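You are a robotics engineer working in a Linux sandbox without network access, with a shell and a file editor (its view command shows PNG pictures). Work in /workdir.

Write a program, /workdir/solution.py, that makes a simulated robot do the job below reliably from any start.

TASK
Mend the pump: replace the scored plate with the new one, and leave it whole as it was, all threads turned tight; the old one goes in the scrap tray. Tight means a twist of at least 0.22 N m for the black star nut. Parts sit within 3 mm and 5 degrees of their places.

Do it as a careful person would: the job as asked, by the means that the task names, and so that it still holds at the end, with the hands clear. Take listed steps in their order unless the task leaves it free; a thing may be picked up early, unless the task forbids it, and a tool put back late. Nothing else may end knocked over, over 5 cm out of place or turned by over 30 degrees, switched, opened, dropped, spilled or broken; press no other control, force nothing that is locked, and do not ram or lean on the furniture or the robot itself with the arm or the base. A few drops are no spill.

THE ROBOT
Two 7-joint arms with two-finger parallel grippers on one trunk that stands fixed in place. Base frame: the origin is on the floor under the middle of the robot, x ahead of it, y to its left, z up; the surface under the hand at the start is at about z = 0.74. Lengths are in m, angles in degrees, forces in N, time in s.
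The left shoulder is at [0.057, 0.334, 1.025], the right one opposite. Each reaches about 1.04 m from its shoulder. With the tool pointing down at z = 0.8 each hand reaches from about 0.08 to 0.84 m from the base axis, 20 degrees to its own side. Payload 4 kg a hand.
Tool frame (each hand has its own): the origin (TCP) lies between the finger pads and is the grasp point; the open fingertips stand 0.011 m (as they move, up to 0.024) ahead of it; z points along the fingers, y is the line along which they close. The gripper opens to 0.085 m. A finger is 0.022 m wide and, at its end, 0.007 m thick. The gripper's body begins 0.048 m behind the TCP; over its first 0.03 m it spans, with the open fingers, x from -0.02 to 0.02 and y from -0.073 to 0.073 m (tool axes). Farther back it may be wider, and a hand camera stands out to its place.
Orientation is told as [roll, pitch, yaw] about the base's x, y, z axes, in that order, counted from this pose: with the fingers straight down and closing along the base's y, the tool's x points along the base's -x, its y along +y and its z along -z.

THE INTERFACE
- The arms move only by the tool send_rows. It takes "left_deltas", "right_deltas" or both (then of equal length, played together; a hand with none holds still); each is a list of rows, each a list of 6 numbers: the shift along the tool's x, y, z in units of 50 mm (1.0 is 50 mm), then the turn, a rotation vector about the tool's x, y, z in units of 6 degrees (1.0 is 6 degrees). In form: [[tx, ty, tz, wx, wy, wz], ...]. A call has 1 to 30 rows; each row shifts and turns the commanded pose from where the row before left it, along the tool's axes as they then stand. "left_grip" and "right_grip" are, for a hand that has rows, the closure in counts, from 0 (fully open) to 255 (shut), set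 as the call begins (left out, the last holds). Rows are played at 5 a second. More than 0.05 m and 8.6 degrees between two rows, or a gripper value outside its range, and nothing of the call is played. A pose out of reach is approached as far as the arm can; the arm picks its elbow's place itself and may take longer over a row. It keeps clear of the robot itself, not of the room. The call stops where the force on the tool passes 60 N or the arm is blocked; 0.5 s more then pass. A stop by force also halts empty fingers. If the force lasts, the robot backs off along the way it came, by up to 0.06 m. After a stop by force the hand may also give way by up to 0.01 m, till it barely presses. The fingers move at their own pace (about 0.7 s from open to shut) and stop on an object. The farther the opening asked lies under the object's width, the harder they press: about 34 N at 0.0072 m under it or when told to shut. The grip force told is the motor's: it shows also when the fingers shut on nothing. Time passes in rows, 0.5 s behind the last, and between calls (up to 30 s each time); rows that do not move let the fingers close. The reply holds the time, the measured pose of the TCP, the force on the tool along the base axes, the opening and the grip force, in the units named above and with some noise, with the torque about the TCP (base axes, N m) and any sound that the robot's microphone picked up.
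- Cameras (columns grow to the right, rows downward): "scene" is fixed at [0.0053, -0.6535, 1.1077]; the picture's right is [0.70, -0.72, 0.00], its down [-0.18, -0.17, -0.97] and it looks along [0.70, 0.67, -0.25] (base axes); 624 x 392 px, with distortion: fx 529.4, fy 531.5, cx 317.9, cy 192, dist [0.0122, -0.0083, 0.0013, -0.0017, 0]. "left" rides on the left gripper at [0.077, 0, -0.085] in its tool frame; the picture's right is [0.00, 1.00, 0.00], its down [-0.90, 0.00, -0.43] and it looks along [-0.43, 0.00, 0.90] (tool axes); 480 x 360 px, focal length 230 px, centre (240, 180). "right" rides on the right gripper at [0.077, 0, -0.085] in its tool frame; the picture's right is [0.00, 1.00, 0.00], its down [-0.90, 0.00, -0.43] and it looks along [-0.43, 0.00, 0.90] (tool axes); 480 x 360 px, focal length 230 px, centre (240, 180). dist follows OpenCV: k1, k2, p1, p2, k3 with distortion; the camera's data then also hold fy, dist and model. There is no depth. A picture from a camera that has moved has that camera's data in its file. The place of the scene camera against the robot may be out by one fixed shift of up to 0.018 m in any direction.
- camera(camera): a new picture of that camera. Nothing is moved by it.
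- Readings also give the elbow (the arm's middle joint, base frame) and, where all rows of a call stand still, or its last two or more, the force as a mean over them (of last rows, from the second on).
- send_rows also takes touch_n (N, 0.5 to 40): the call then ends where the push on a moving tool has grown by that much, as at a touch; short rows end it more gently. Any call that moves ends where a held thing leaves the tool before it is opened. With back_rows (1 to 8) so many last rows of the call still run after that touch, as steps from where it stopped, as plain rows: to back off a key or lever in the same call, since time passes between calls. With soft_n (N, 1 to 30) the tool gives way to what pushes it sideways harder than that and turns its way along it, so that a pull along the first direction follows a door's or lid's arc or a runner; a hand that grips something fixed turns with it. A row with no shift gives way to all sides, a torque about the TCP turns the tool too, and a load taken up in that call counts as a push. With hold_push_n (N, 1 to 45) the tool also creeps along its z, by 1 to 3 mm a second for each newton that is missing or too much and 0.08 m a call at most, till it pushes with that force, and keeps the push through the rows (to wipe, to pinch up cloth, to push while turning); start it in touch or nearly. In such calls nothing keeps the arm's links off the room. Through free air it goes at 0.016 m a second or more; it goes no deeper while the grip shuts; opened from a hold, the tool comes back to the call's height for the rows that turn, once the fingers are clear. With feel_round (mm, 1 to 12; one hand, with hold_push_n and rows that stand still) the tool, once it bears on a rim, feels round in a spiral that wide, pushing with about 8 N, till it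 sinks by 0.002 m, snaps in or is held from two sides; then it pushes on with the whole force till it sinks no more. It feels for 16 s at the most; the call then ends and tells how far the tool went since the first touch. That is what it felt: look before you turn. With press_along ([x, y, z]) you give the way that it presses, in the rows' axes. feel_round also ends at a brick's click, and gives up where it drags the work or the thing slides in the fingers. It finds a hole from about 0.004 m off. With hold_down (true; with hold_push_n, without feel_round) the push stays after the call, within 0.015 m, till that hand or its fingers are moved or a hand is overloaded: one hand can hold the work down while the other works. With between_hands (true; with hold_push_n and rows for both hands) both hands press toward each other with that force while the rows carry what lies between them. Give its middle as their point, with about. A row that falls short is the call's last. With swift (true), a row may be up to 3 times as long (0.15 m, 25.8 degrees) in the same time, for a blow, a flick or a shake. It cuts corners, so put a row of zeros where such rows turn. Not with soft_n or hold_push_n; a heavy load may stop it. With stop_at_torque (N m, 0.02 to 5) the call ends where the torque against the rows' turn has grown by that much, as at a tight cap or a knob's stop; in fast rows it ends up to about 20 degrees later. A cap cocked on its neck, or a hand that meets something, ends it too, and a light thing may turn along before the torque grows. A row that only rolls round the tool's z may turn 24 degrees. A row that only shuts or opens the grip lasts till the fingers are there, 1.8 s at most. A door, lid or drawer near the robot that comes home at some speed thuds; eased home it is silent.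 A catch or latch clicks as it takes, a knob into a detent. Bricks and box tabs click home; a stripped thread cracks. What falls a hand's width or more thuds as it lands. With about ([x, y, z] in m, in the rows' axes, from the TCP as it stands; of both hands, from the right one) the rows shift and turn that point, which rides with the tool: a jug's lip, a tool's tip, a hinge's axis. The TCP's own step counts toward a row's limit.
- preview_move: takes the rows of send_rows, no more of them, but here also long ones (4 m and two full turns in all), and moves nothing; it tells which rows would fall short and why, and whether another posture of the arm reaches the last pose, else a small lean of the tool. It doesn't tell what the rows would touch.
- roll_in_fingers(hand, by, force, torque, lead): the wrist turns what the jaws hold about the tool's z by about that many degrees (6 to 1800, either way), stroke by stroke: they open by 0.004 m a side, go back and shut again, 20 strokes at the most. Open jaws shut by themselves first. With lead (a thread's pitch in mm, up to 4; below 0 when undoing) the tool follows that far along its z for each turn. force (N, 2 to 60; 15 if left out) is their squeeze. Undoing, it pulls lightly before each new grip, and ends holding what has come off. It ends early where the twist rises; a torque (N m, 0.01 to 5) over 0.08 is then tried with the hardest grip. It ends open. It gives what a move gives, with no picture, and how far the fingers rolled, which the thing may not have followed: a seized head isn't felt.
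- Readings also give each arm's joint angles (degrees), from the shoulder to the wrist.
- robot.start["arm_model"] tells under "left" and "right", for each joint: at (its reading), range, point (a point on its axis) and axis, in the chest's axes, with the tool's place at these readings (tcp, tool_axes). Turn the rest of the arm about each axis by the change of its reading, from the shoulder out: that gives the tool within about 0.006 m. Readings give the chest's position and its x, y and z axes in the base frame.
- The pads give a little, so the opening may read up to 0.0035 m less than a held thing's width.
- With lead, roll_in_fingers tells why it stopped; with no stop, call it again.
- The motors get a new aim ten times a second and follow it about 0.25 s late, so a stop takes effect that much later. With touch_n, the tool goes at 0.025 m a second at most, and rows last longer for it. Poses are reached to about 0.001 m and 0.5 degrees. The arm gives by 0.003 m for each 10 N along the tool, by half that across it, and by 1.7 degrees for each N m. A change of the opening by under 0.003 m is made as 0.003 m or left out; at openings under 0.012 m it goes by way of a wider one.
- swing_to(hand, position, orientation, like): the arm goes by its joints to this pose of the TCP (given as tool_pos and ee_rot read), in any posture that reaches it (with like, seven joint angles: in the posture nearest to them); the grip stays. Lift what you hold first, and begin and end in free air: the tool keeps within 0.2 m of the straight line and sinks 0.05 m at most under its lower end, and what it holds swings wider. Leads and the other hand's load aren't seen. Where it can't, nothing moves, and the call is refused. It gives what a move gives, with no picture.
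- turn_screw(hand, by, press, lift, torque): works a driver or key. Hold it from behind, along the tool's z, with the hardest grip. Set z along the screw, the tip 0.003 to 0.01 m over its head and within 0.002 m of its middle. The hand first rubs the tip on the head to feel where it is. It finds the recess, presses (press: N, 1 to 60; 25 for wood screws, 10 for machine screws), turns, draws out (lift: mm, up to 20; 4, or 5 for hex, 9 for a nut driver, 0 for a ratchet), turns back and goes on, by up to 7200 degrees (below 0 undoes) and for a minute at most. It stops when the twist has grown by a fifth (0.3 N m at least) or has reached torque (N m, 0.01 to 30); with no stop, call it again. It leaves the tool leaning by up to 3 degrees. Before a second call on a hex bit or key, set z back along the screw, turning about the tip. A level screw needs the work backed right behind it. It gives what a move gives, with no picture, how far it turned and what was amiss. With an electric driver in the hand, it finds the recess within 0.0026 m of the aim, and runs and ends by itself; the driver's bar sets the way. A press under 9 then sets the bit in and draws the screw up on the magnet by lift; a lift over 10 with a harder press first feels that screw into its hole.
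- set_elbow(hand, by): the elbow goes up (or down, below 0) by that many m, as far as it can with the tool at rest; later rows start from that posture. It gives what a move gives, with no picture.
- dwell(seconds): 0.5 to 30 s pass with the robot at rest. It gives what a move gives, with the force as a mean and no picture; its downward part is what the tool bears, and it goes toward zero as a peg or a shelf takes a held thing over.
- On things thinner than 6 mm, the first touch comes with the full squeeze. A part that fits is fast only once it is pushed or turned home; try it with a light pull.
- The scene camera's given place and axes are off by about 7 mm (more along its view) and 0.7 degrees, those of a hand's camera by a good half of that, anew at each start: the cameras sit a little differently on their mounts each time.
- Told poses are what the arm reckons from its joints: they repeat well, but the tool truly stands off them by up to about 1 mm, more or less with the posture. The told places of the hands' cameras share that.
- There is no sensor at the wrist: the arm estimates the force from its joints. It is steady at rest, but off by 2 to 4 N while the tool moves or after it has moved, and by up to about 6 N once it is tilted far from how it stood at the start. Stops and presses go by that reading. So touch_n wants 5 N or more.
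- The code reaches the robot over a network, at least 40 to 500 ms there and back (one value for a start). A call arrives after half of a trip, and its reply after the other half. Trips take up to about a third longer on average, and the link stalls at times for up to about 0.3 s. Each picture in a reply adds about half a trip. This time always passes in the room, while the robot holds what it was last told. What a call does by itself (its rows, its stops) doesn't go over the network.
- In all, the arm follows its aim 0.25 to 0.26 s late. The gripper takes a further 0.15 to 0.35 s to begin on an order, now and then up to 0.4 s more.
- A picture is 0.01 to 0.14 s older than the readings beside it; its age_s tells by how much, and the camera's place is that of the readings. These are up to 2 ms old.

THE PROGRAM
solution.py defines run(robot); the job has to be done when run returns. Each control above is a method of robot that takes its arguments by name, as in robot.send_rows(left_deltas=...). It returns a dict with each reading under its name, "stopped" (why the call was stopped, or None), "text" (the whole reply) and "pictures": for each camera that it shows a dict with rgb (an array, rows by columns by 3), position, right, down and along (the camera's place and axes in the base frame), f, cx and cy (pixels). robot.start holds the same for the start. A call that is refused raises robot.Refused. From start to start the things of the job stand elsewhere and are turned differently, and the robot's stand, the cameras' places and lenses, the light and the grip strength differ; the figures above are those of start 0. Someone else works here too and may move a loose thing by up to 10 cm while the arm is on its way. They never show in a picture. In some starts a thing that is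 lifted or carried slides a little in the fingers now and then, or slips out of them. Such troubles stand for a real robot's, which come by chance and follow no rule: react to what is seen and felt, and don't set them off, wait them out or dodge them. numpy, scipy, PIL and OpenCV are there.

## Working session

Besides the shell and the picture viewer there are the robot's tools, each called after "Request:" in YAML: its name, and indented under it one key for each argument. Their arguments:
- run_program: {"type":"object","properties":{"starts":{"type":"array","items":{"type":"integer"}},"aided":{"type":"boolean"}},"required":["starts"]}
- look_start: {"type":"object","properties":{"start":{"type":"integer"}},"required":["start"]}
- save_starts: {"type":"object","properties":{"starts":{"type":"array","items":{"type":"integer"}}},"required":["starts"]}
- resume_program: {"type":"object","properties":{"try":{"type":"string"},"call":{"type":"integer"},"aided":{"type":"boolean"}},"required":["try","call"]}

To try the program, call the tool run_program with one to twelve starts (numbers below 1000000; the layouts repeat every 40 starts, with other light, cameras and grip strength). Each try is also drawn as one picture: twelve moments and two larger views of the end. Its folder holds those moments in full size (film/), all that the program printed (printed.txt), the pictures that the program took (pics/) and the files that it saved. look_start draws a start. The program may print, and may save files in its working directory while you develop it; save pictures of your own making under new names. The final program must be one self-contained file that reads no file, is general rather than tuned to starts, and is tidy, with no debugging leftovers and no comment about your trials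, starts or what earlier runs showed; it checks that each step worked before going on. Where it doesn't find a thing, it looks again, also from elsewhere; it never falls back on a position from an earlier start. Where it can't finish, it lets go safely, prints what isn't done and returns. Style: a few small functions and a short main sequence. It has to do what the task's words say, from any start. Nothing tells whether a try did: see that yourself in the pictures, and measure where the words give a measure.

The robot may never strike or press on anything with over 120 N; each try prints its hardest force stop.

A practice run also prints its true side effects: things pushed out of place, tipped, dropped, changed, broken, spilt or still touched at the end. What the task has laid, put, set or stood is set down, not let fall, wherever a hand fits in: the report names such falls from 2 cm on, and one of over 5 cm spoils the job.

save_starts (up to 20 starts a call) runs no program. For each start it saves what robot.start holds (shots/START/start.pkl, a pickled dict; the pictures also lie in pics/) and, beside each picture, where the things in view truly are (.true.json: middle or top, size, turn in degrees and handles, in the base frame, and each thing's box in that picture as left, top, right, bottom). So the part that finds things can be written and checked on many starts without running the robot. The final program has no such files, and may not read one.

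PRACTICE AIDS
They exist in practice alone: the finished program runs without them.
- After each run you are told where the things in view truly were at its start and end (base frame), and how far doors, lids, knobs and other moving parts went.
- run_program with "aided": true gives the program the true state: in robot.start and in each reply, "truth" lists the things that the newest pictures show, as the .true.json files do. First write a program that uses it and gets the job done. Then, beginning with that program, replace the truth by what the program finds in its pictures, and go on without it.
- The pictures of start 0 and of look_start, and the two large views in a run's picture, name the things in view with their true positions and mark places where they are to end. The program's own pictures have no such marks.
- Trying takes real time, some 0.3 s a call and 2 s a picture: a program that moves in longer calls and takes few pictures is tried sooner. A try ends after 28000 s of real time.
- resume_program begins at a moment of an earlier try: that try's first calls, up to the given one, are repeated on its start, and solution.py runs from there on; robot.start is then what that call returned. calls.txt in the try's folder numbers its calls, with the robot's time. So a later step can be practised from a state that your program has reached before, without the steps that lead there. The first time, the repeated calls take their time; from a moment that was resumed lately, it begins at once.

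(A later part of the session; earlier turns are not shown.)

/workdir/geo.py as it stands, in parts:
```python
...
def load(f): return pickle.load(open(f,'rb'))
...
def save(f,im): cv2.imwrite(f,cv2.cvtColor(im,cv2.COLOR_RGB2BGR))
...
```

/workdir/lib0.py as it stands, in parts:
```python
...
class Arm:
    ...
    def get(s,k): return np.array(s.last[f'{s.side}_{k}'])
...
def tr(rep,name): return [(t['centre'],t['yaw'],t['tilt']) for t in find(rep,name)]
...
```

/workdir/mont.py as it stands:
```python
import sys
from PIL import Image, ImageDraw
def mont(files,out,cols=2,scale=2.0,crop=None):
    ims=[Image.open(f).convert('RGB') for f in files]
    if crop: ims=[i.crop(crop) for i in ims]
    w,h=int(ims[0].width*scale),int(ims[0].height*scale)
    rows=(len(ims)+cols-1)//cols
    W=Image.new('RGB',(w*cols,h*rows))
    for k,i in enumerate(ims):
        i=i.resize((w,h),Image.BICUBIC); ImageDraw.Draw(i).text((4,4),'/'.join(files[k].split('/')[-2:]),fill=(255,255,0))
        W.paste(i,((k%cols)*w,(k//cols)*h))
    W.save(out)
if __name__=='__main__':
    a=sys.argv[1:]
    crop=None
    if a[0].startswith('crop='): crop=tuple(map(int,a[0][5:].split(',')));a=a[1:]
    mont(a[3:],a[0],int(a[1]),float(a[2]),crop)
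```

View /workdir/v/a.png

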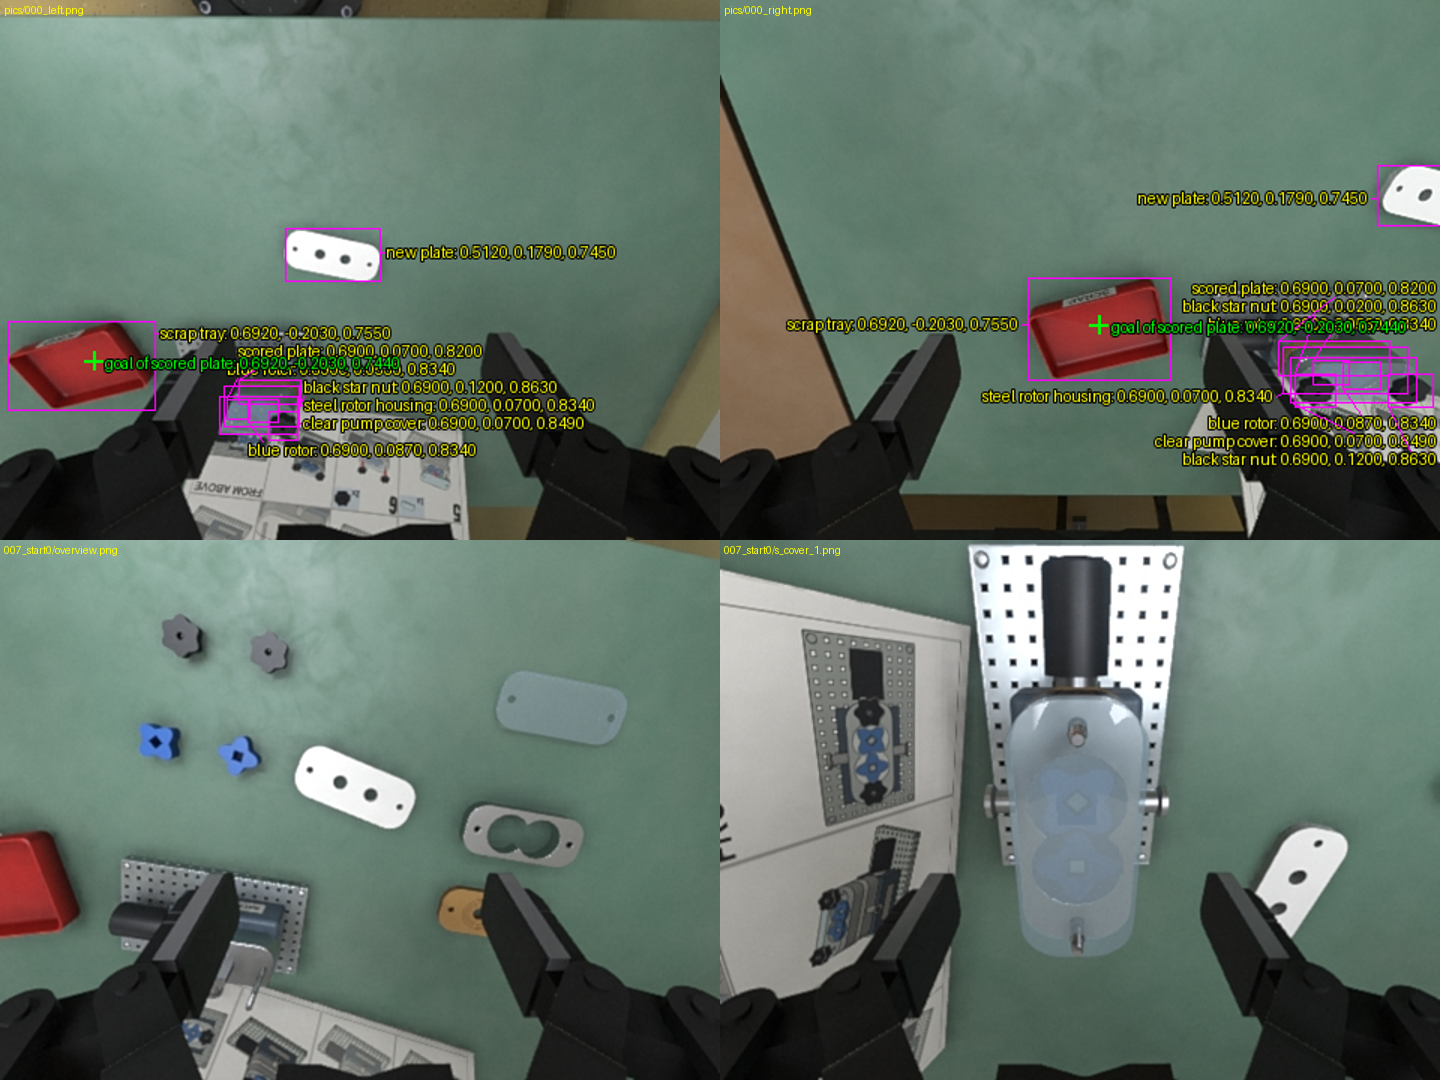

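View /workdir/v/b.png

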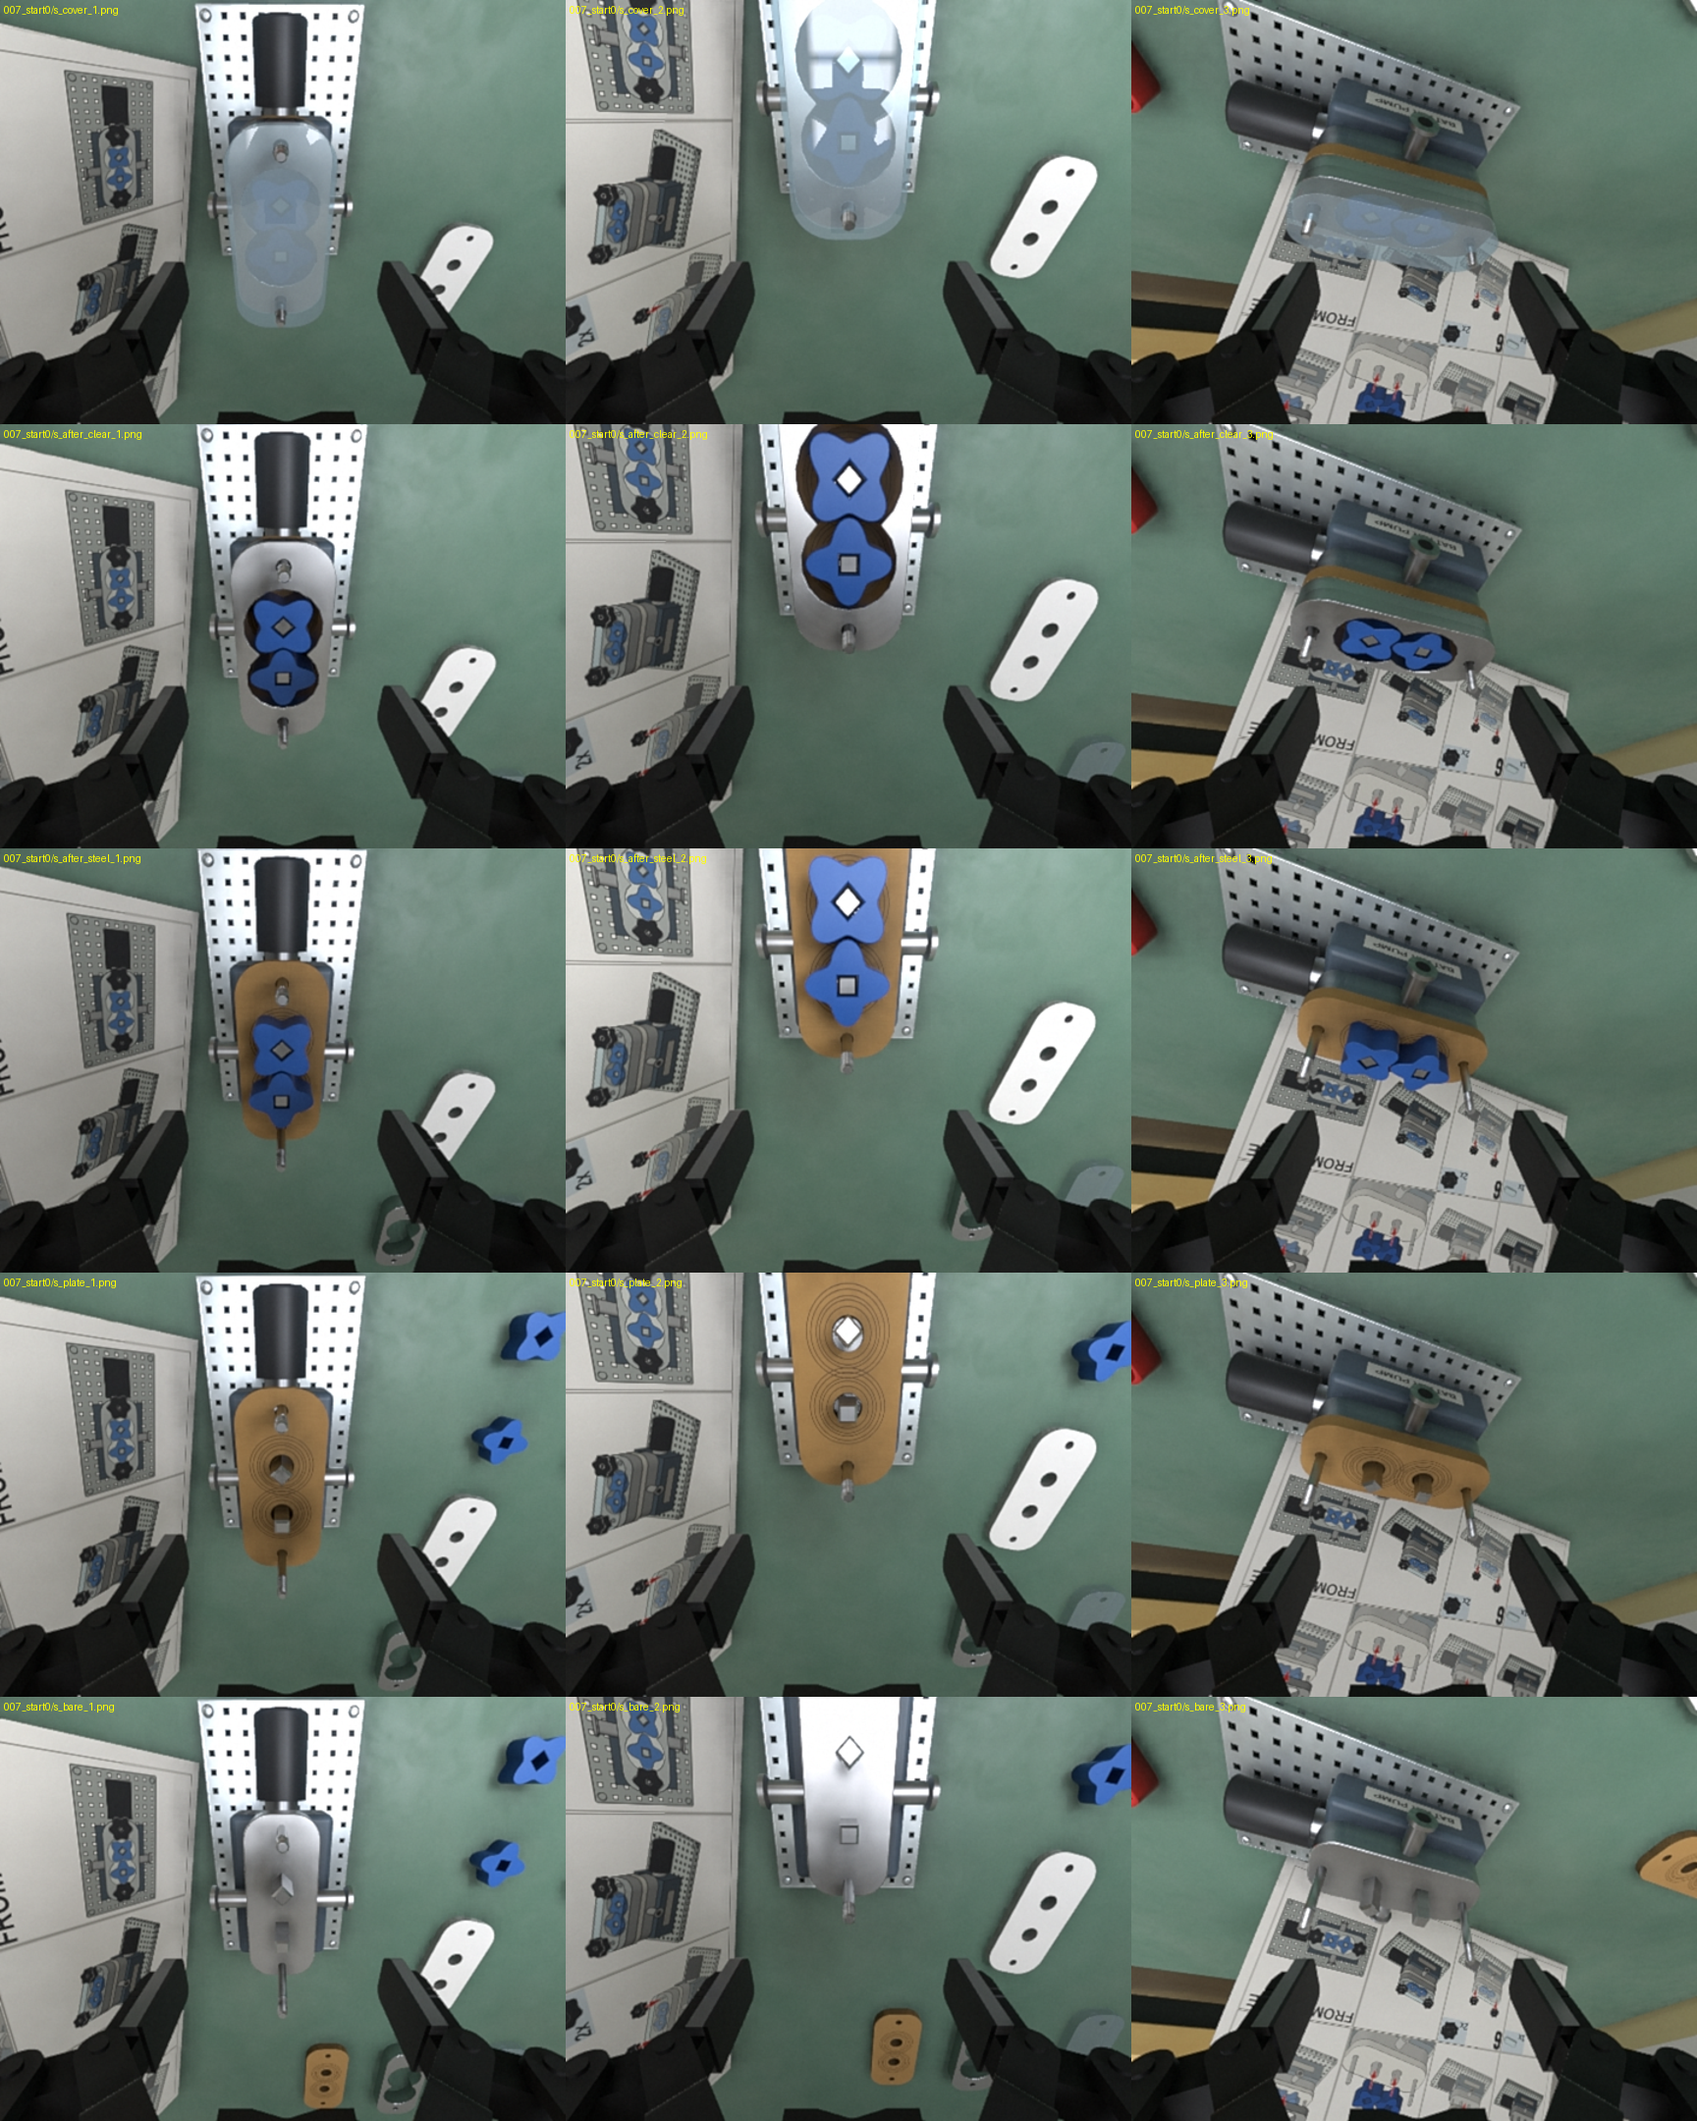

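```bash
cd /workdir; python3 mont.py v/a.png 3 1.1 runs/007_start0/{clear,steel,score,rotor0}_g{0,1,2}.png runs/007_start0/nut0_{0,1,2}.png;  python3 mont.py v/b.png 4 0.9 runs/007_start0/{clear,steel,score,rotor0,nut0,nut1}_t{1,2}.png; python3 - <<'E'
import pickle,glob,numpy as np
np.set_printoptions(suppress=True,precision=4)
for f in sorted(glob.glob('runs/007_start0/*.pkl')):
    d=pickle.load(open(f,'rb'))
    R=d['R'];print(f.split('/')[-1],d['p'],round(float(np.degrees(np.arctan2(-R[1,0],-R[0,0]))),1),d['gap'])
E
```

```text
clear_g0.pkl [0.6893 0.069  0.8648] 89.7 0.054
clear_g1.pkl [0.6889 0.0687 0.9105] 89.7 0.054
clear_g2.pkl [0.5492 0.1994 0.8999] 89.7 0.054
clear_t1.pkl [0.3996 0.3598 0.792 ] 89.8 0.0698
clear_t2.pkl [0.3998 0.3952 0.7852] 90.0 0.0853
nut0_0.pkl [0.6896 0.1201 0.8992] 30.0 0.0439
nut0_1.pkl [0.69   0.1196 0.8935] -39.9 0.0324
nut0_2.pkl [0.6896 0.1199 0.902 ] -39.9 0.0324
nut0_t1.pkl [ 0.3999 -0.0004  0.7978] 90.4 0.0504
nut0_t2.pkl [0.4002 0.0345 0.7853] 89.5 0.0853
nut1_0.pkl [0.6897 0.0187 0.8997] 30.0 0.0439
nut1_1.pkl [0.6897 0.0193 0.8928] -50.1 0.0324
nut1_2.pkl [0.6898 0.0194 0.9014] -50.1 0.0324
nut1_t1.pkl [0.4    0.0786 0.7932] 90.5 0.05
nut1_t2.pkl [0.3995 0.1145 0.7856] 89.7 0.085
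overview.pkl [0.4997 0.1812 1.0004] 10.0 0.0853
rotor0_g0.pkl [0.6898 0.0876 0.8507] 90.3 0.0396
rotor0_g1.pkl [0.6893 0.0871 0.8966] 90.2 0.0396
rotor0_g2.pkl [0.5489 0.1006 0.9015] 90.3 0.0389
rotor0_t1.pkl [0.499  0.0601 0.795 ] 90.2 0.0554
rotor0_t2.pkl [0.4995 0.0953 0.7844] 89.7 0.0853
rotor1_g0.pkl [0.6896 0.0524 0.8497] 90.0 0.0313
rotor1_g1.pkl [0.6898 0.0525 0.8955] 90.0 0.0313
rotor1_g2.pkl [0.5505 0.0989 0.9   ] 90.0 0.0313
rotor1_t1.pkl [ 0.499  -0.02    0.7947] 90.0 0.0547
rotor1_t2.pkl [0.4994 0.0147 0.7848] 89.8 0.085
s_after_clear_1.pkl [0.6911 0.0708 0.8949] 90.0 0.0853
s_after_clear_2.pkl [0.69   0.1402 0.8844] 90.0 0.0853
s_after_clear_3.pkl [0.6605 0.0698 0.8987] 19.9 0.0853
s_after_steel_1.pkl [0.6894 0.0705 0.8947] 90.2 0.0853
s_after_steel_2.pkl [0.6894 0.1418 0.8851] 90.2 0.0853
s_after_steel_3.pkl [0.6596 0.0718 0.9006] 20.1 0.0853
s_bare_1.pkl [0.6901 0.071  0.8964] 89.8 0.0853
s_bare_2.pkl [0.69   0.1402 0.8854] 90.2 0.0853
s_bare_3.pkl [0.6592 0.0707 0.9003] 20.2 0.0853
s_bare_side.pkl [0.62   0.0708 0.8512] 9.9 0.0853
s_cover_1.pkl [0.6893 0.0687 0.8942] 90.0 0.085
s_cover_2.pkl [0.6902 0.1391 0.8854] 89.9 0.0853
s_cover_3.pkl [0.6594 0.0692 0.9   ] 19.6 0.085
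s_plate_1.pkl [0.6897 0.0697 0.8941] 89.7 0.085
s_plate_2.pkl [0.6895 0.139  0.8855] 90.1 0.085
s_plate_3.pkl [0.6593 0.0694 0.9   ] 19.6 0.085
scene.pkl [0.4997 0.1812 1.0004] 10.0 0.0853
score_g0.pkl [0.6893 0.0695 0.8372] 89.9 0.054
score_g1.pkl [0.6895 0.0699 0.8971] 89.9 0.054
score_g2.pkl [0.5496 0.2002 0.8996] 90.0 0.054
score_t1.pkl [0.6305 0.3595 0.7967] 89.9 0.0706
score_t2.pkl [0.6294 0.3946 0.7845] 89.6 0.0853
steel_g0.pkl [0.6902 0.0701 0.8463] 90.0 0.054
steel_g1.pkl [0.6908 0.0703 0.8919] 90.0 0.054
steel_g2.pkl [0.5508 0.1997 0.9006] 90.0 0.054
steel_t1.pkl [0.53   0.3606 0.7919] 90.0 0.0706
steel_t2.pkl [0.5299 0.3952 0.7858] 90.0 0.0853
```

View /workdir/v/a.png

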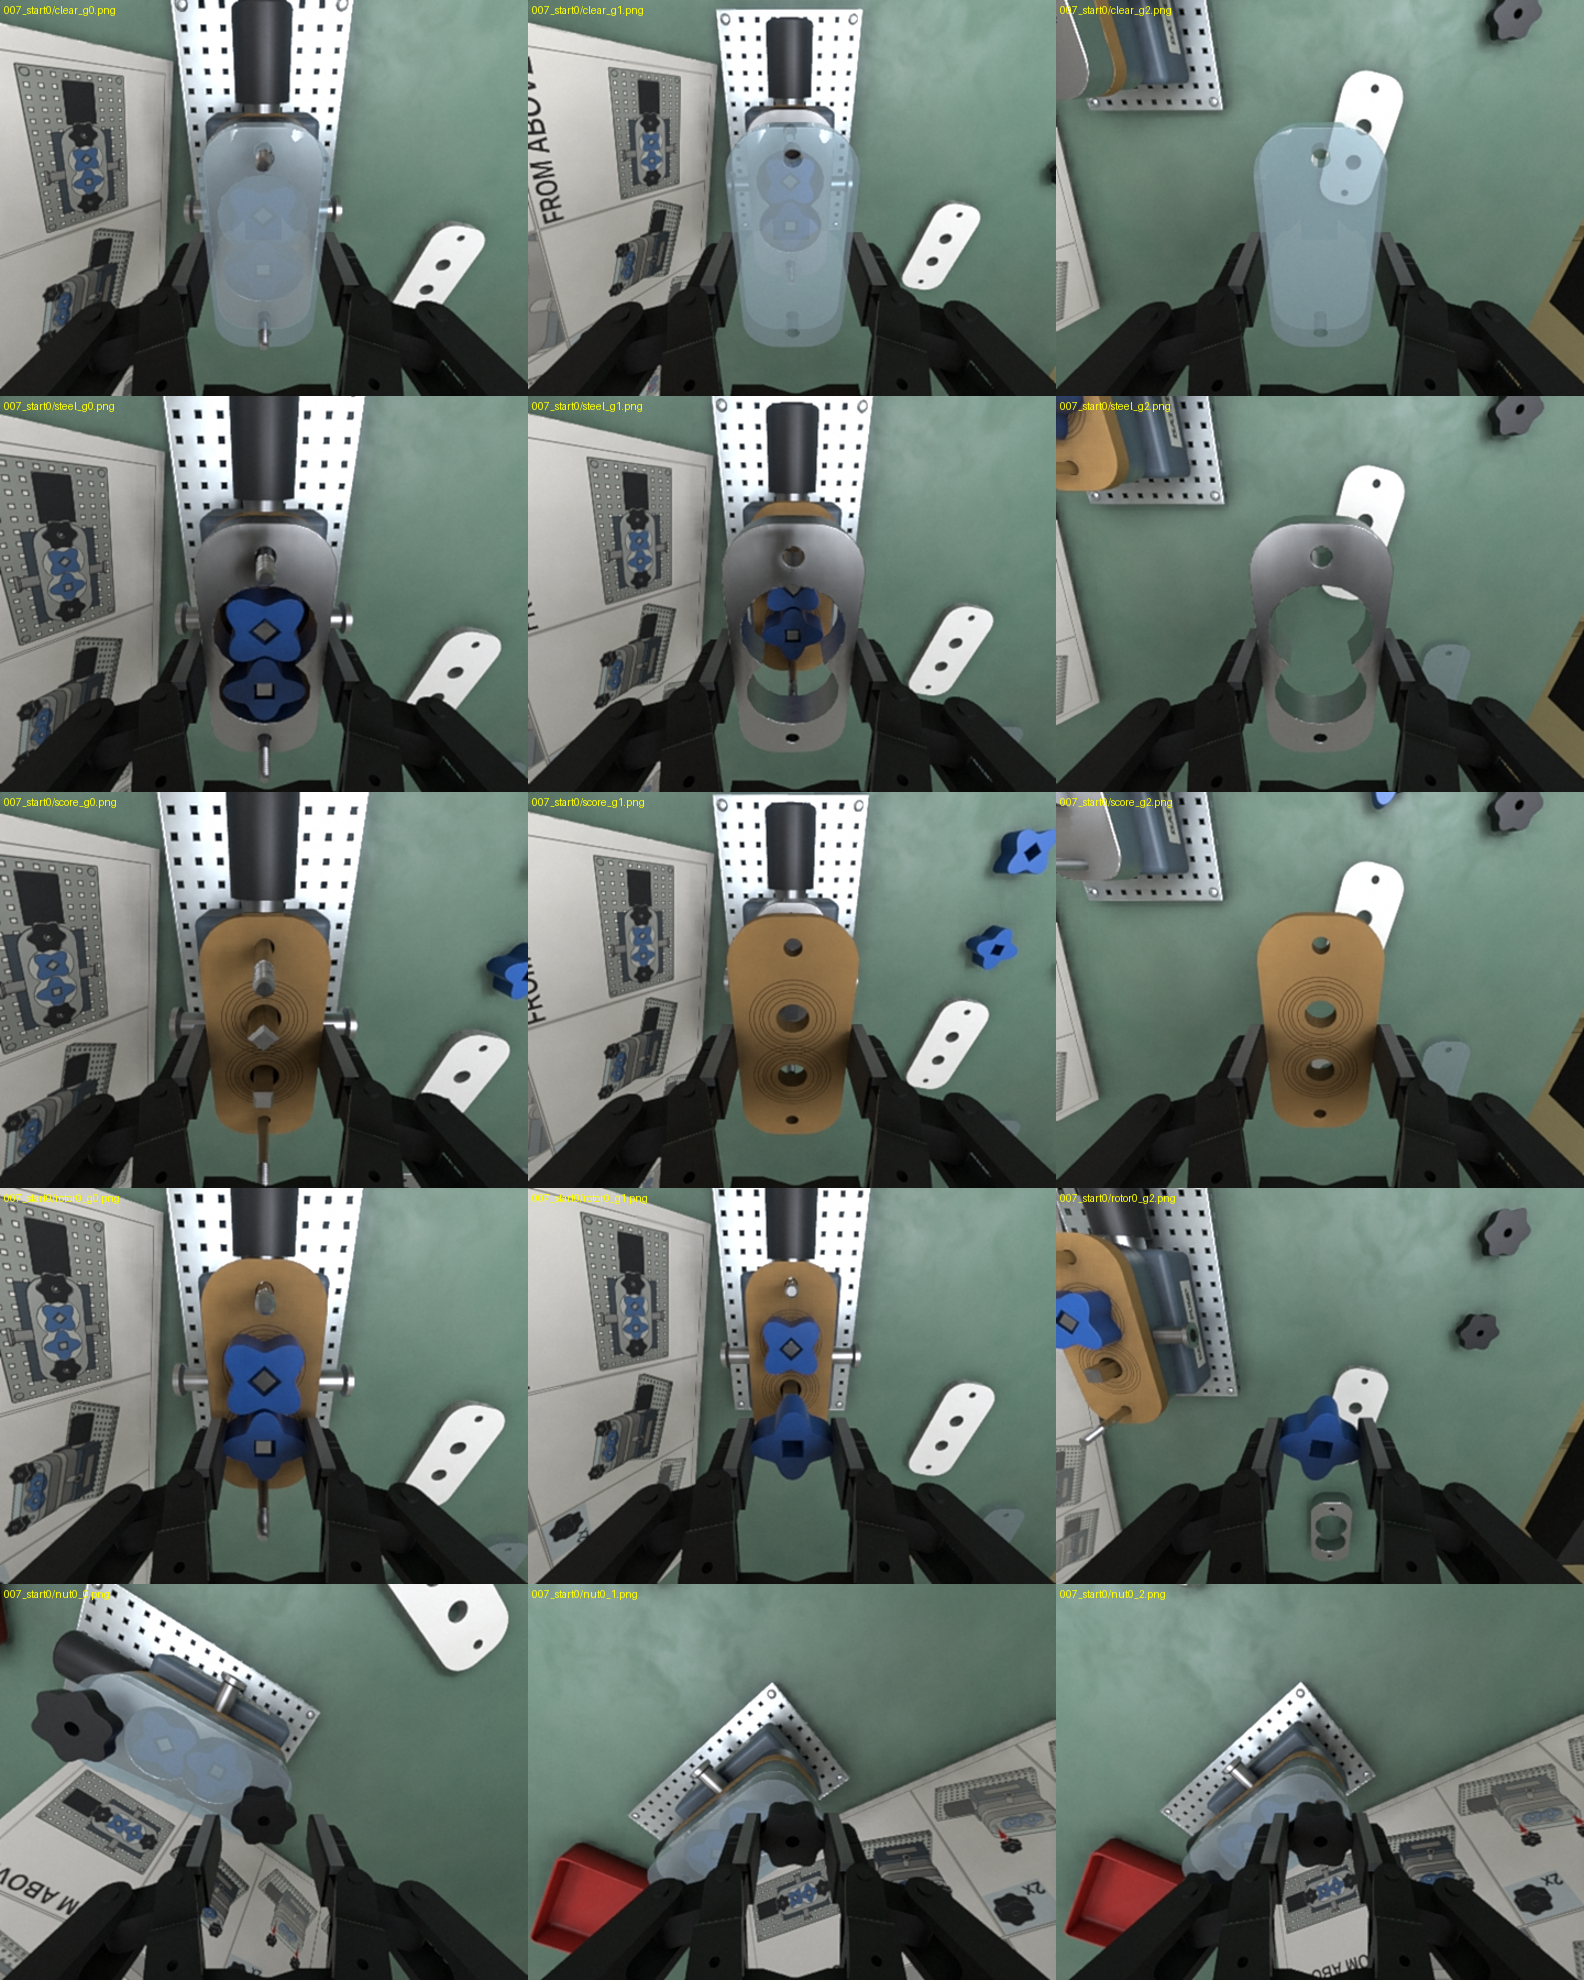

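View /workdir/v/b.png

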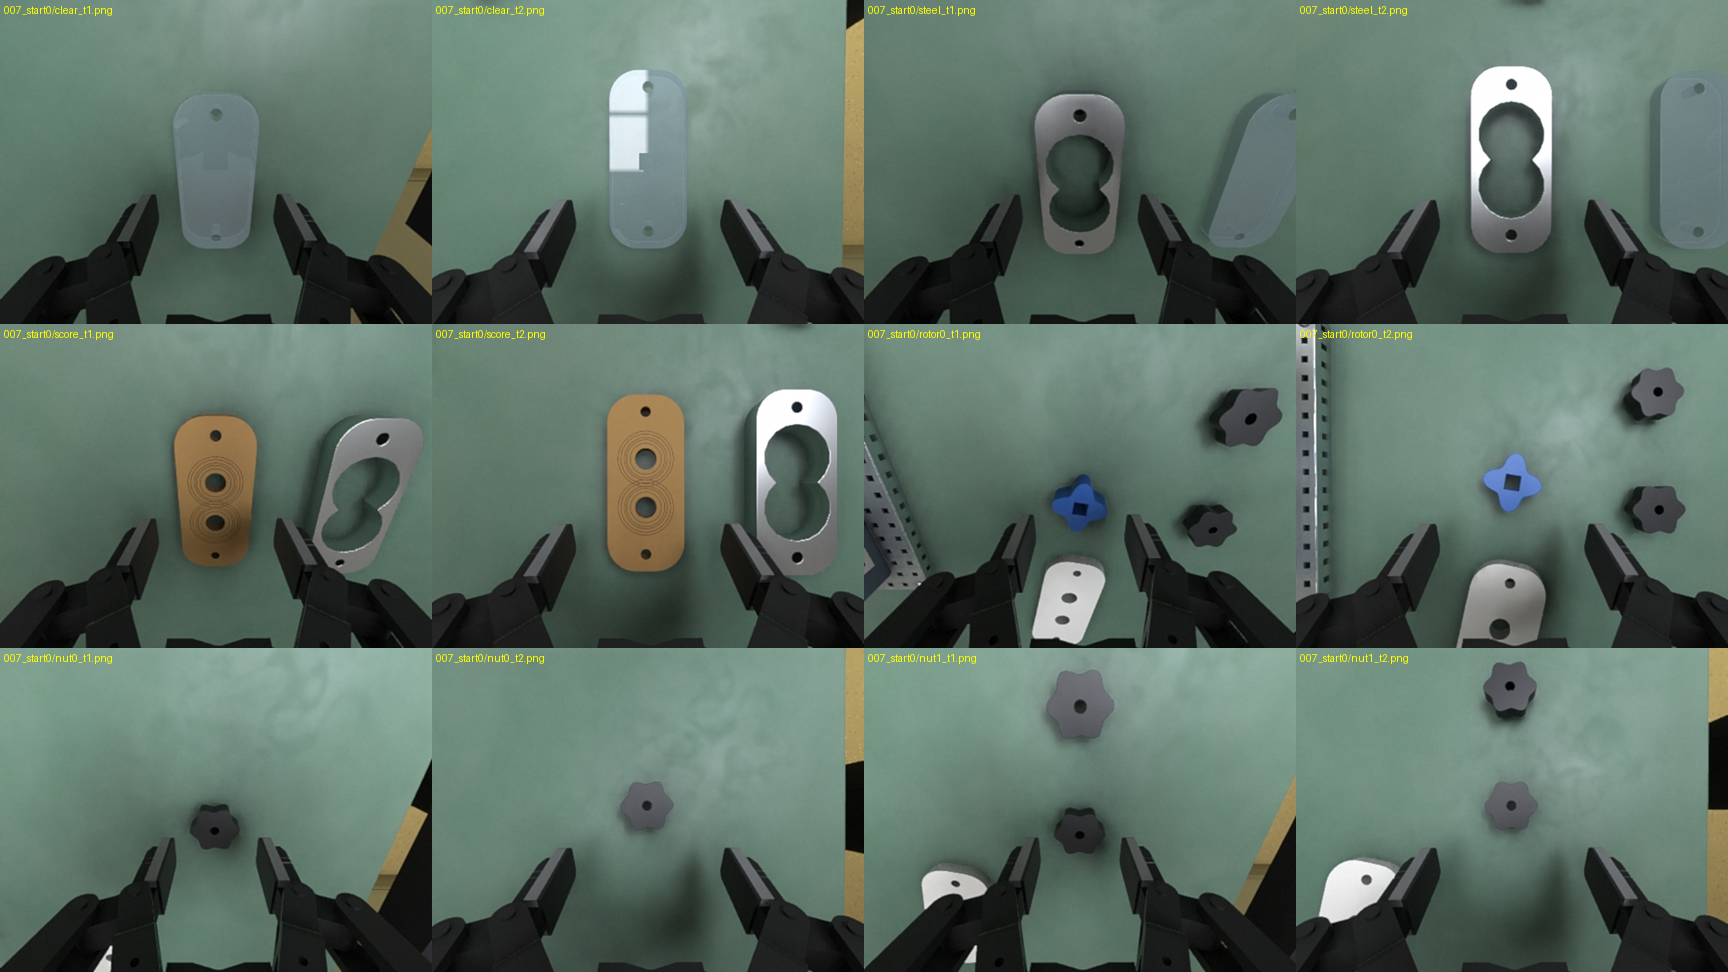

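```bash
cd /workdir; python3 - <<'E'
import pickle,glob,json,numpy as np
np.set_printoptions(suppress=True,precision=3,linewidth=200)
for s in range(40):
    st=pickle.load(open(f'shots/{s}/start.pkl','rb'))
    T={}
    for c in('left','right','scene'):
        for t in json.load(open(f'shots/{s}/pics/000_{c}.true.json'))['things']:
            T[t['name']]=t
    p=np.array(T['scored plate']['centre']);n=T.get('new plate');tr=T['scrap tray']
    def d(p,sg): return np.linalg.norm(np.array(p)+[0,0,.31]-[.057,sg*.334,1.025])
    best=lambda p:min(d(p,1),d(p,-1))
    print(s,p[:2],T['scored plate']['yaw'],'ctr@.90 L %.3f R %.3f'%(d([p[0],p[1],.9],1),d([p[0],p[1],.9],-1)),'nuts %.3f %.3f'%(best([p[0],p[1]+.05,.9]),best([p[0],p[1]-.05,.9])),'new',n and (n['centre'][:2],n['yaw']),'tray',tr['centre'][:2],tr['yaw'],np.array(st['chest position']), np.array(st['left_tool_pos']),np.array(st['right_tool_pos']))
print(st.keys())
E
```

```text
0 [0.69 0.07] -90.0 ctr@.90 L 0.710 R 0.773 nuts 0.693 0.730 new ([0.512, 0.179], 77.0) tray [0.692, -0.203] -73.0 [ 0.    -0.     1.025] [0.408 0.212 1.084] [ 0.493 -0.229  1.059]
1 [0.64 0.02] -90.0 ctr@.90 L 0.688 R 0.707 nuts 0.666 0.683 new ([0.451, 0.15], -176.0) tray [0.699, -0.233] -50.0 [-0.     0.     1.025] [0.43  0.163 1.112] [ 0.421 -0.186  1.072]
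2 [0.64 0.02] -90.0 ctr@.90 L 0.688 R 0.707 nuts 0.666 0.683 new ([0.62, 0.239], 157.0) tray [0.588, -0.231] -124.0 [0.    0.    1.025] [0.422 0.181 1.128] [ 0.437 -0.142  1.128]Traceback (most recent call last):
  File "<stdin>", line 9, in <module>
KeyError: 'scrap tray'
```

```bash
cd /workdir; python3 - <<'E'
import pickle,glob,json,numpy as np
np.set_printoptions(suppress=True,precision=3,linewidth=200)
L={}
for s in range(40):
    st=pickle.load(open(f'shots/{s}/start.pkl','rb'))
    T={}
    for c in('left','right','scene'):
        for t in json.load(open(f'shots/{s}/pics/000_{c}.true.json'))['things']:
            T[t['name']]=t
    L[s]=T
    p=np.array(T['scored plate']['centre']);n=T.get('new plate');tr=T.get('pump scrap')
    def d(p,sg): return np.linalg.norm(np.array(p)+[0,0,.31]-[.057,sg*.334,1.025])
    best=lambda p:min(d(p,1),d(p,-1))
    print(s,p[:2],'L %.3f R %.3f'%(d([p[0],p[1],.9],1),d([p[0],p[1],.9],-1)),'nuts %.3f %.3f'%(best([p[0],p[1]+.05,.9]),best([p[0],p[1]-.05,.9])),'new',n and (n['centre'][:2],n['yaw']),'tray',tr and (tr['top'][:2],tr['yaw']), [ (t['centre'][:2],t['yaw']) for k,t in T.items() if 'leaf' in k])
pickle.dump(L,open('layouts.pkl','wb'))
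print(st.keys())
E
```

```text
0 [0.69 0.07] L 0.710 R 0.773 nuts 0.693 0.730 new ([0.512, 0.179], 77.0) tray ([0.692, -0.203], -73.0) []
1 [0.64 0.02] L 0.688 R 0.707 nuts 0.666 0.683 new ([0.451, 0.15], -176.0) tray ([0.699, -0.233], -50.0) []
2 [0.64 0.02] L 0.688 R 0.707 nuts 0.666 0.683 new ([0.62, 0.239], 157.0) tray ([0.588, -0.231], -124.0) []
3 [0.69 0.07] L 0.710 R 0.773 nuts 0.693 0.730 new ([0.679, 0.206], -175.0) tray ([0.693, -0.204], -59.0) []
4 [ 0.69 -0.03] L 0.753 R 0.726 nuts 0.730 0.707 new ([0.638, 0.167], -67.0) tray ([0.634, -0.307], -110.0) []
5 [0.69 0.07] L 0.710 R 0.773 nuts 0.693 0.730 new ([0.553, 0.224], -54.0) tray ([0.688, -0.222], -101.0) []
6 [0.64 0.07] L 0.666 R 0.733 nuts 0.648 0.688 new ([0.61, 0.259], 4.0) tray ([0.624, -0.171], -56.0) []
7 [ 0.64 -0.03] L 0.712 R 0.683 nuts 0.688 0.662 new ([0.523, 0.094], -127.0) tray ([0.662, -0.328], -126.0) []
8 [0.69 0.07] L 0.710 R 0.773 nuts 0.693 0.730 new ([0.579, 0.208], 38.0) tray ([0.651, -0.164], -81.0) [([0.879, 0.195], -99.0)]
9 [ 0.64 -0.03] L 0.712 R 0.683 nuts 0.688 0.662 new ([0.671, 0.217], 174.0) tray ([0.603, -0.286], -75.0) []
10 [0.64 0.02] L 0.688 R 0.707 nuts 0.666 0.683 new ([0.572, 0.244], -180.0) tray ([0.669, -0.249], -58.0) []
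11 [0.64 0.02] L 0.688 R 0.707 nuts 0.666 0.683 new ([0.644, 0.202], -160.0) tray ([0.793, -0.243], -99.0) []
12 [ 0.64 -0.03] L 0.712 R 0.683 nuts 0.688 0.662 new ([0.499, 0.09], 116.0) tray ([0.554, -0.301], -54.0) []
13 [ 0.69 -0.03] L 0.753 R 0.726 nuts 0.730 0.707 new ([0.719, 0.177], -42.0) tray ([0.66, -0.294], -59.0) []
14 [ 0.69 -0.03] L 0.753 R 0.726 nuts 0.730 0.707 new ([0.722, 0.091], -13.0) tray ([0.724, -0.312], -68.0) []
15 [0.69 0.07] L 0.710 R 0.773 nuts 0.693 0.730 new ([0.768, 0.236], -66.0) tray ([0.643, -0.21], -101.0) []
16 [ 0.64 -0.03] L 0.712 R 0.683 nuts 0.688 0.662 new ([0.644, 0.113], 37.0) tray ([0.579, -0.315], -74.0) []
17 [0.64 0.12] L 0.648 R 0.762 nuts 0.633 0.666 new ([0.491, 0.179], 39.0) tray ([0.655, -0.18], -62.0) [([0.852, 0.229], -102.0)]
18 [0.64 0.02] L 0.688 R 0.707 nuts 0.666 0.683 new ([0.572, 0.215], 47.0) tray ([0.646, -0.229], -90.0) []
19 [0.64 0.02] L 0.688 R 0.707 nuts 0.666 0.683 new ([0.64, 0.292], -146.0) tray ([0.642, -0.259], -119.0) []
20 [0.69 0.07] L 0.710 R 0.773 nuts 0.693 0.730 new ([0.665, 0.293], 154.0) tray ([0.634, -0.224], -96.0) []
21 [0.69 0.12] L 0.693 R 0.801 nuts 0.680 0.710 new ([0.632, 0.386], -60.0) tray ([0.757, -0.125], -89.0) []
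22 [0.64 0.02] L 0.688 R 0.707 nuts 0.666 0.683 new ([0.522, 0.238], 78.0) tray ([0.666, -0.255], -117.0) [([0.867, 0.103], -85.0)]
23 [ 0.69 -0.03] L 0.753 R 0.726 nuts 0.730 0.707 new ([0.645, 0.247], 170.0) tray ([0.761, -0.296], -70.0) []
24 [0.64 0.12] L 0.648 R 0.762 nuts 0.633 0.666 new ([0.517, 0.176], -42.0) tray ([0.642, -0.148], -95.0) []
25 [ 0.64 -0.03] L 0.712 R 0.683 nuts 0.688 0.662 new ([0.607, 0.103], -22.0) tray ([0.639, -0.288], -62.0) []
26 [0.64 0.02] L 0.688 R 0.707 nuts 0.666 0.683 new ([0.533, 0.199], 49.0) tray ([0.756, -0.242], -130.0) []
27 [ 0.64 -0.03] L 0.712 R 0.683 nuts 0.688 0.662 new ([0.585, 0.173], -119.0) tray ([0.668, -0.333], -79.0) []
28 [0.64 0.12] L 0.648 R 0.762 nuts 0.633 0.666 new ([0.727, 0.103], 88.0) tray ([0.67, -0.1], -79.0) []
29 [ 0.69 -0.03] L 0.753 R 0.726 nuts 0.730 0.707 new ([0.687, 0.22], 59.0) tray ([0.651, -0.273], -69.0) []
30 [ 0.69 -0.08] L 0.779 R 0.707 nuts 0.726 0.690 new ([0.614, 0.177], -165.0) tray ([0.673, -0.364], -83.0) []
31 [0.69 0.17] L 0.680 R 0.830 nuts 0.669 0.693 new ([0.589, 0.165], -68.0) tray ([0.696, -0.129], -89.0) []
32 [0.64 0.02] L 0.688 R 0.707 nuts 0.666 0.683 new ([0.615, 0.178], -139.0) tray ([0.8, -0.222], -75.0) []
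33 [0.64 0.02] L 0.688 R 0.707 nuts 0.666 0.683 new ([0.55, 0.15], -19.0) tray ([0.681, -0.223], -126.0) []
34 [ 0.69 -0.03] L 0.753 R 0.726 nuts 0.730 0.707 new ([0.618, 0.231], 72.0) tray ([0.721, -0.271], -101.0) []
35 [0.69 0.07] L 0.710 R 0.773 nuts 0.693 0.730 new ([0.642, 0.23], -54.0) tray ([0.663, -0.206], -64.0) []
36 [0.64 0.12] L 0.648 R 0.762 nuts 0.633 0.666 new ([0.562, 0.235], -12.0) tray ([0.69, -0.186], -120.0) []
37 [0.64 0.02] L 0.688 R 0.707 nuts 0.666 0.683 new ([0.686, 0.247], 133.0) tray ([0.679, -0.266], -97.0) []
38 [0.69 0.07] L 0.710 R 0.773 nuts 0.693 0.730 new ([0.528, 0.189], -150.0) tray ([0.721, -0.214], -103.0) []
39 [0.64 0.07] L 0.666 R 0.733 nuts 0.648 0.688 new ([0.666, 0.227], 146.0) tray ([0.615, -0.167], -89.0) []
dict_keys(['stopped', 'text', 'clock', 'left_tool_pos', 'left_ee_rot', 'left_wrist_force', 'left_wrist_torque', 'left_finger_gap', 'left_gripper_force', 'left_joint angles', 'left_elbow', 'right_tool_pos', 'right_ee_rot', 'right_wrist_force', 'right_wrist_torque', 'right_finger_gap', 'right_gripper_force', 'right_joint angles', 'right_elbow', 'chest position', 'chest axes', 'pictures', 'arm_model'])
```

```bash
cd /workdir; python3 - <<'E'
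from geo import *
import glob
np.set_printoptions(suppress=True,precision=3,linewidth=200)
def crop(f,l,t,w,h,k,gam=0.6):
    im=np.asarray(load(f)['pic']['rgb'])[t:t+h,l:l+w]
    im=(255*(im/255.)**gam).astype(np.uint8)
    return cv2.resize(im,None,fx=k,fy=k,interpolation=cv2.INTER_CUBIC)
a=np.hstack([crop('runs/007_start0/rotor0_t1.pkl',375,55,100,100,4),crop('runs/007_start0/nut0_t1.pkl',190,150,100,100,4),crop('runs/007_start0/nut0_0.pkl',20,85,100,100,4),crop('runs/007_start0/nut0_2.pkl',190,180,100,100,4)])
b=np.hstack([crop('runs/009_start1/left_f0.pkl',40,160,400,200,2),crop('runs/009_start1/left_f1.pkl',40,160,400,200,2)])
c=np.hstack([crop('runs/007_start0/s_bare_side.pkl',40,100,400,200,2,.8),crop('runs/009_start1/left_f2.pkl',40,160,400,200,2)])
save('v/a.png',np.vstack([a,b,c]))
for f in sorted(glob.glob('runs/009_start1/left*pkl')):
    d=load(f);R=d['R'];print(f,d['p'],round(float(np.degrees(np.arctan2(-R[1,0],-R[0,0]))),1),d['gap'])
print([t for t in load(sorted(glob.glob('runs/008_start0/*pkl'))[-1])['truth'] if 'nut' in t['name']])
E
tail -5 runs/008_start0/printed.txt | cut -c1-600; cat ba.py | head -30
```

```text
runs/009_start1/left_f0.pkl [0.42  0.33  0.951] 89.7 0.0852
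runs/009_start1/left_f1.pkl [0.42  0.33  0.951] 90.2 0.0544
runs/009_start1/left_f2.pkl [0.42  0.33  0.951] 90.2 0.0324
runs/009_start1/left_p0.pkl [0.64  0.019 0.905] 20.0 0.0852
runs/009_start1/left_p1.pkl [0.64  0.019 0.905] 90.0 0.0852
runs/009_start1/left_p2.pkl [0.64  0.02  0.905] 160.1 0.0852
runs/009_start1/left_p3.pkl [0.64  0.019 0.905] -140.1 0.0852
runs/009_start1/left_p4.pkl [0.639 0.019 0.905] -80.1 0.0852
runs/009_start1/left_p5.pkl [0.59  0.059 0.929] 89.9 0.0852
[{'name': 'black star nut', 'centre': [0.401, -0.001, 0.748], 'size': [0.034, 0.032, 0.016], 'yaw': 92.0, 'tilt': 0, 'foot_top_z': [0.74, 0.756]}, {'name': 'black star nut', 'centre': [0.4, 0.079, 0.748], 'size': [0.034, 0.032, 0.016], 'yaw': 91.0, 'tilt': 0, 'foot_top_z': [0.74, 0.756]}]
 t 936.8 p [0.6896 0.0196 0.8831] r [ 0.7 -0.1 -0.5] F [-0.1 -1.1  1.2] T [0.05 0.05 0.15] gap 0.0479 0.1 q7 151.7  
{'stopped': None, 'clock': 998.9, 'fingers rolled': 720.0, 'strokes': 5} [([0.69, 0.12, 0.863], -87.0, 0), ([0.69, 0.02, 0.864], 0.0, 0)]
 t 998.9 p [0.6893 0.0206 0.8817] r [ 0.6 -0.3 -0.6] F [0.5 0.9 0.9] T [-0.22  0.02  0.12] gap 0.0479 0.1 q7 150.9  
{'stopped': 'the twist at the wrist rose to the torque asked for', 'clock': 1053.3, 'fingers rolled': 424.0, 'strokes': 5} [([0.69, 0.12, 0.863], -87.0, 0), ([0.69, 0.02, 0.863], -89.0, 0)]
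 t 1053.3 p [0.6899 0.0193 0.8803] r [ -0.7   0.  146.6] F [ 0.2  0.8 -0.2] T [-0.23  0.14  0.13] gap 0.0482 0.1 q7 6.6 the twist at the wrist rose to the torque asked for 
from geo import *
import json
np.set_printoptions(suppress=True,precision=2,linewidth=200)
def visible(E,c,ctr):
    # crude: hide points whose ray passes through pump body boxes
    ok=np.ones(len(E),bool)
    for z,(lx,ly0,ly1) in ((0.76,(0.038,-0.066,0.066)),(0.775,(0.019,-0.125,0.066)),(0.786,(0.038,-0.066,0.066)),(0.79,(0.012,-0.125,0.066)),(0.80,(0.055,-0.01,0.01)),(0.82,(0.029,-0.064,0.064)),(0.84,(0.029,-0.064,0.064)),(0.86,(0.029,-0.064,0.064)),(0.872,(0.02,-0.07,0.07))):
        t=(z-E[:,2])/(c[2]-E[:,2]);q=E[:,:2]+(c[:2]-E[:,:2])*t[:,None]-ctr[:2]
        ok&=~((abs(q[:,0])<lx)&(q[:,1]>ly0)&(q[:,1]<ly1))
    return ok
def fingers(uv): return (uv[:,1]>218)&(abs(uv[:,0]-240)>76)|(uv[:,1]>345)
def holes(y0,h,z,pitch):
    E=[]
    for i in range(-4,5):
        for j in range(16):
            if abs(i)==4 and j in(0,15): continue
            x,y=i*pitch,y0+(j-7.5)*pitch
            E+=[[x+h,y,z,0,1,0],[x-h,y,z,0,-1,0],[x,y+h,z,-1,0,0],[x,y-h,z,1,0,0]]
    return np.array(E)
def nuts(r=0.0161,a=0.00173,z=0.871):
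    return np.vstack([loop(star(rr,aa,6,(0,y)),z,0.002)[:n] for y in(-0.05,0.05) for rr,aa,n in((r,a,48),(0.0033,0,8))])
def run(D,side):
    ds=[load(f'{D}/{side}_p{k}.pkl') for k in range(6)]
    ctr=np.array(json.load(open(f"shots/{int(D.split('start')[1])%40}/pics/000_scene.true.json"))['things'][0]['centre'])
    ctr=[np.array(t['centre']) for d in ds for t in d['truth'] if t['name']=='scored plate'][0]*[1,1,0]
    imgs=[img32(d) for d in ds]
    N=nuts()
    keepn=[~fingers(pr(place(N,ctr,[0,0,0]),camof(d['pic']))[0]) for d in ds]
    m1=lambda x:[pr(place(N,ctr,[0,0,0])[k],corr(d,np.r_[x,0,0,0])) for d,k in zip(ds,keepn)]
    x,_=fit(m1,np.zeros(3),1e-3,imgs,(12,10,8,5,3,2))
```

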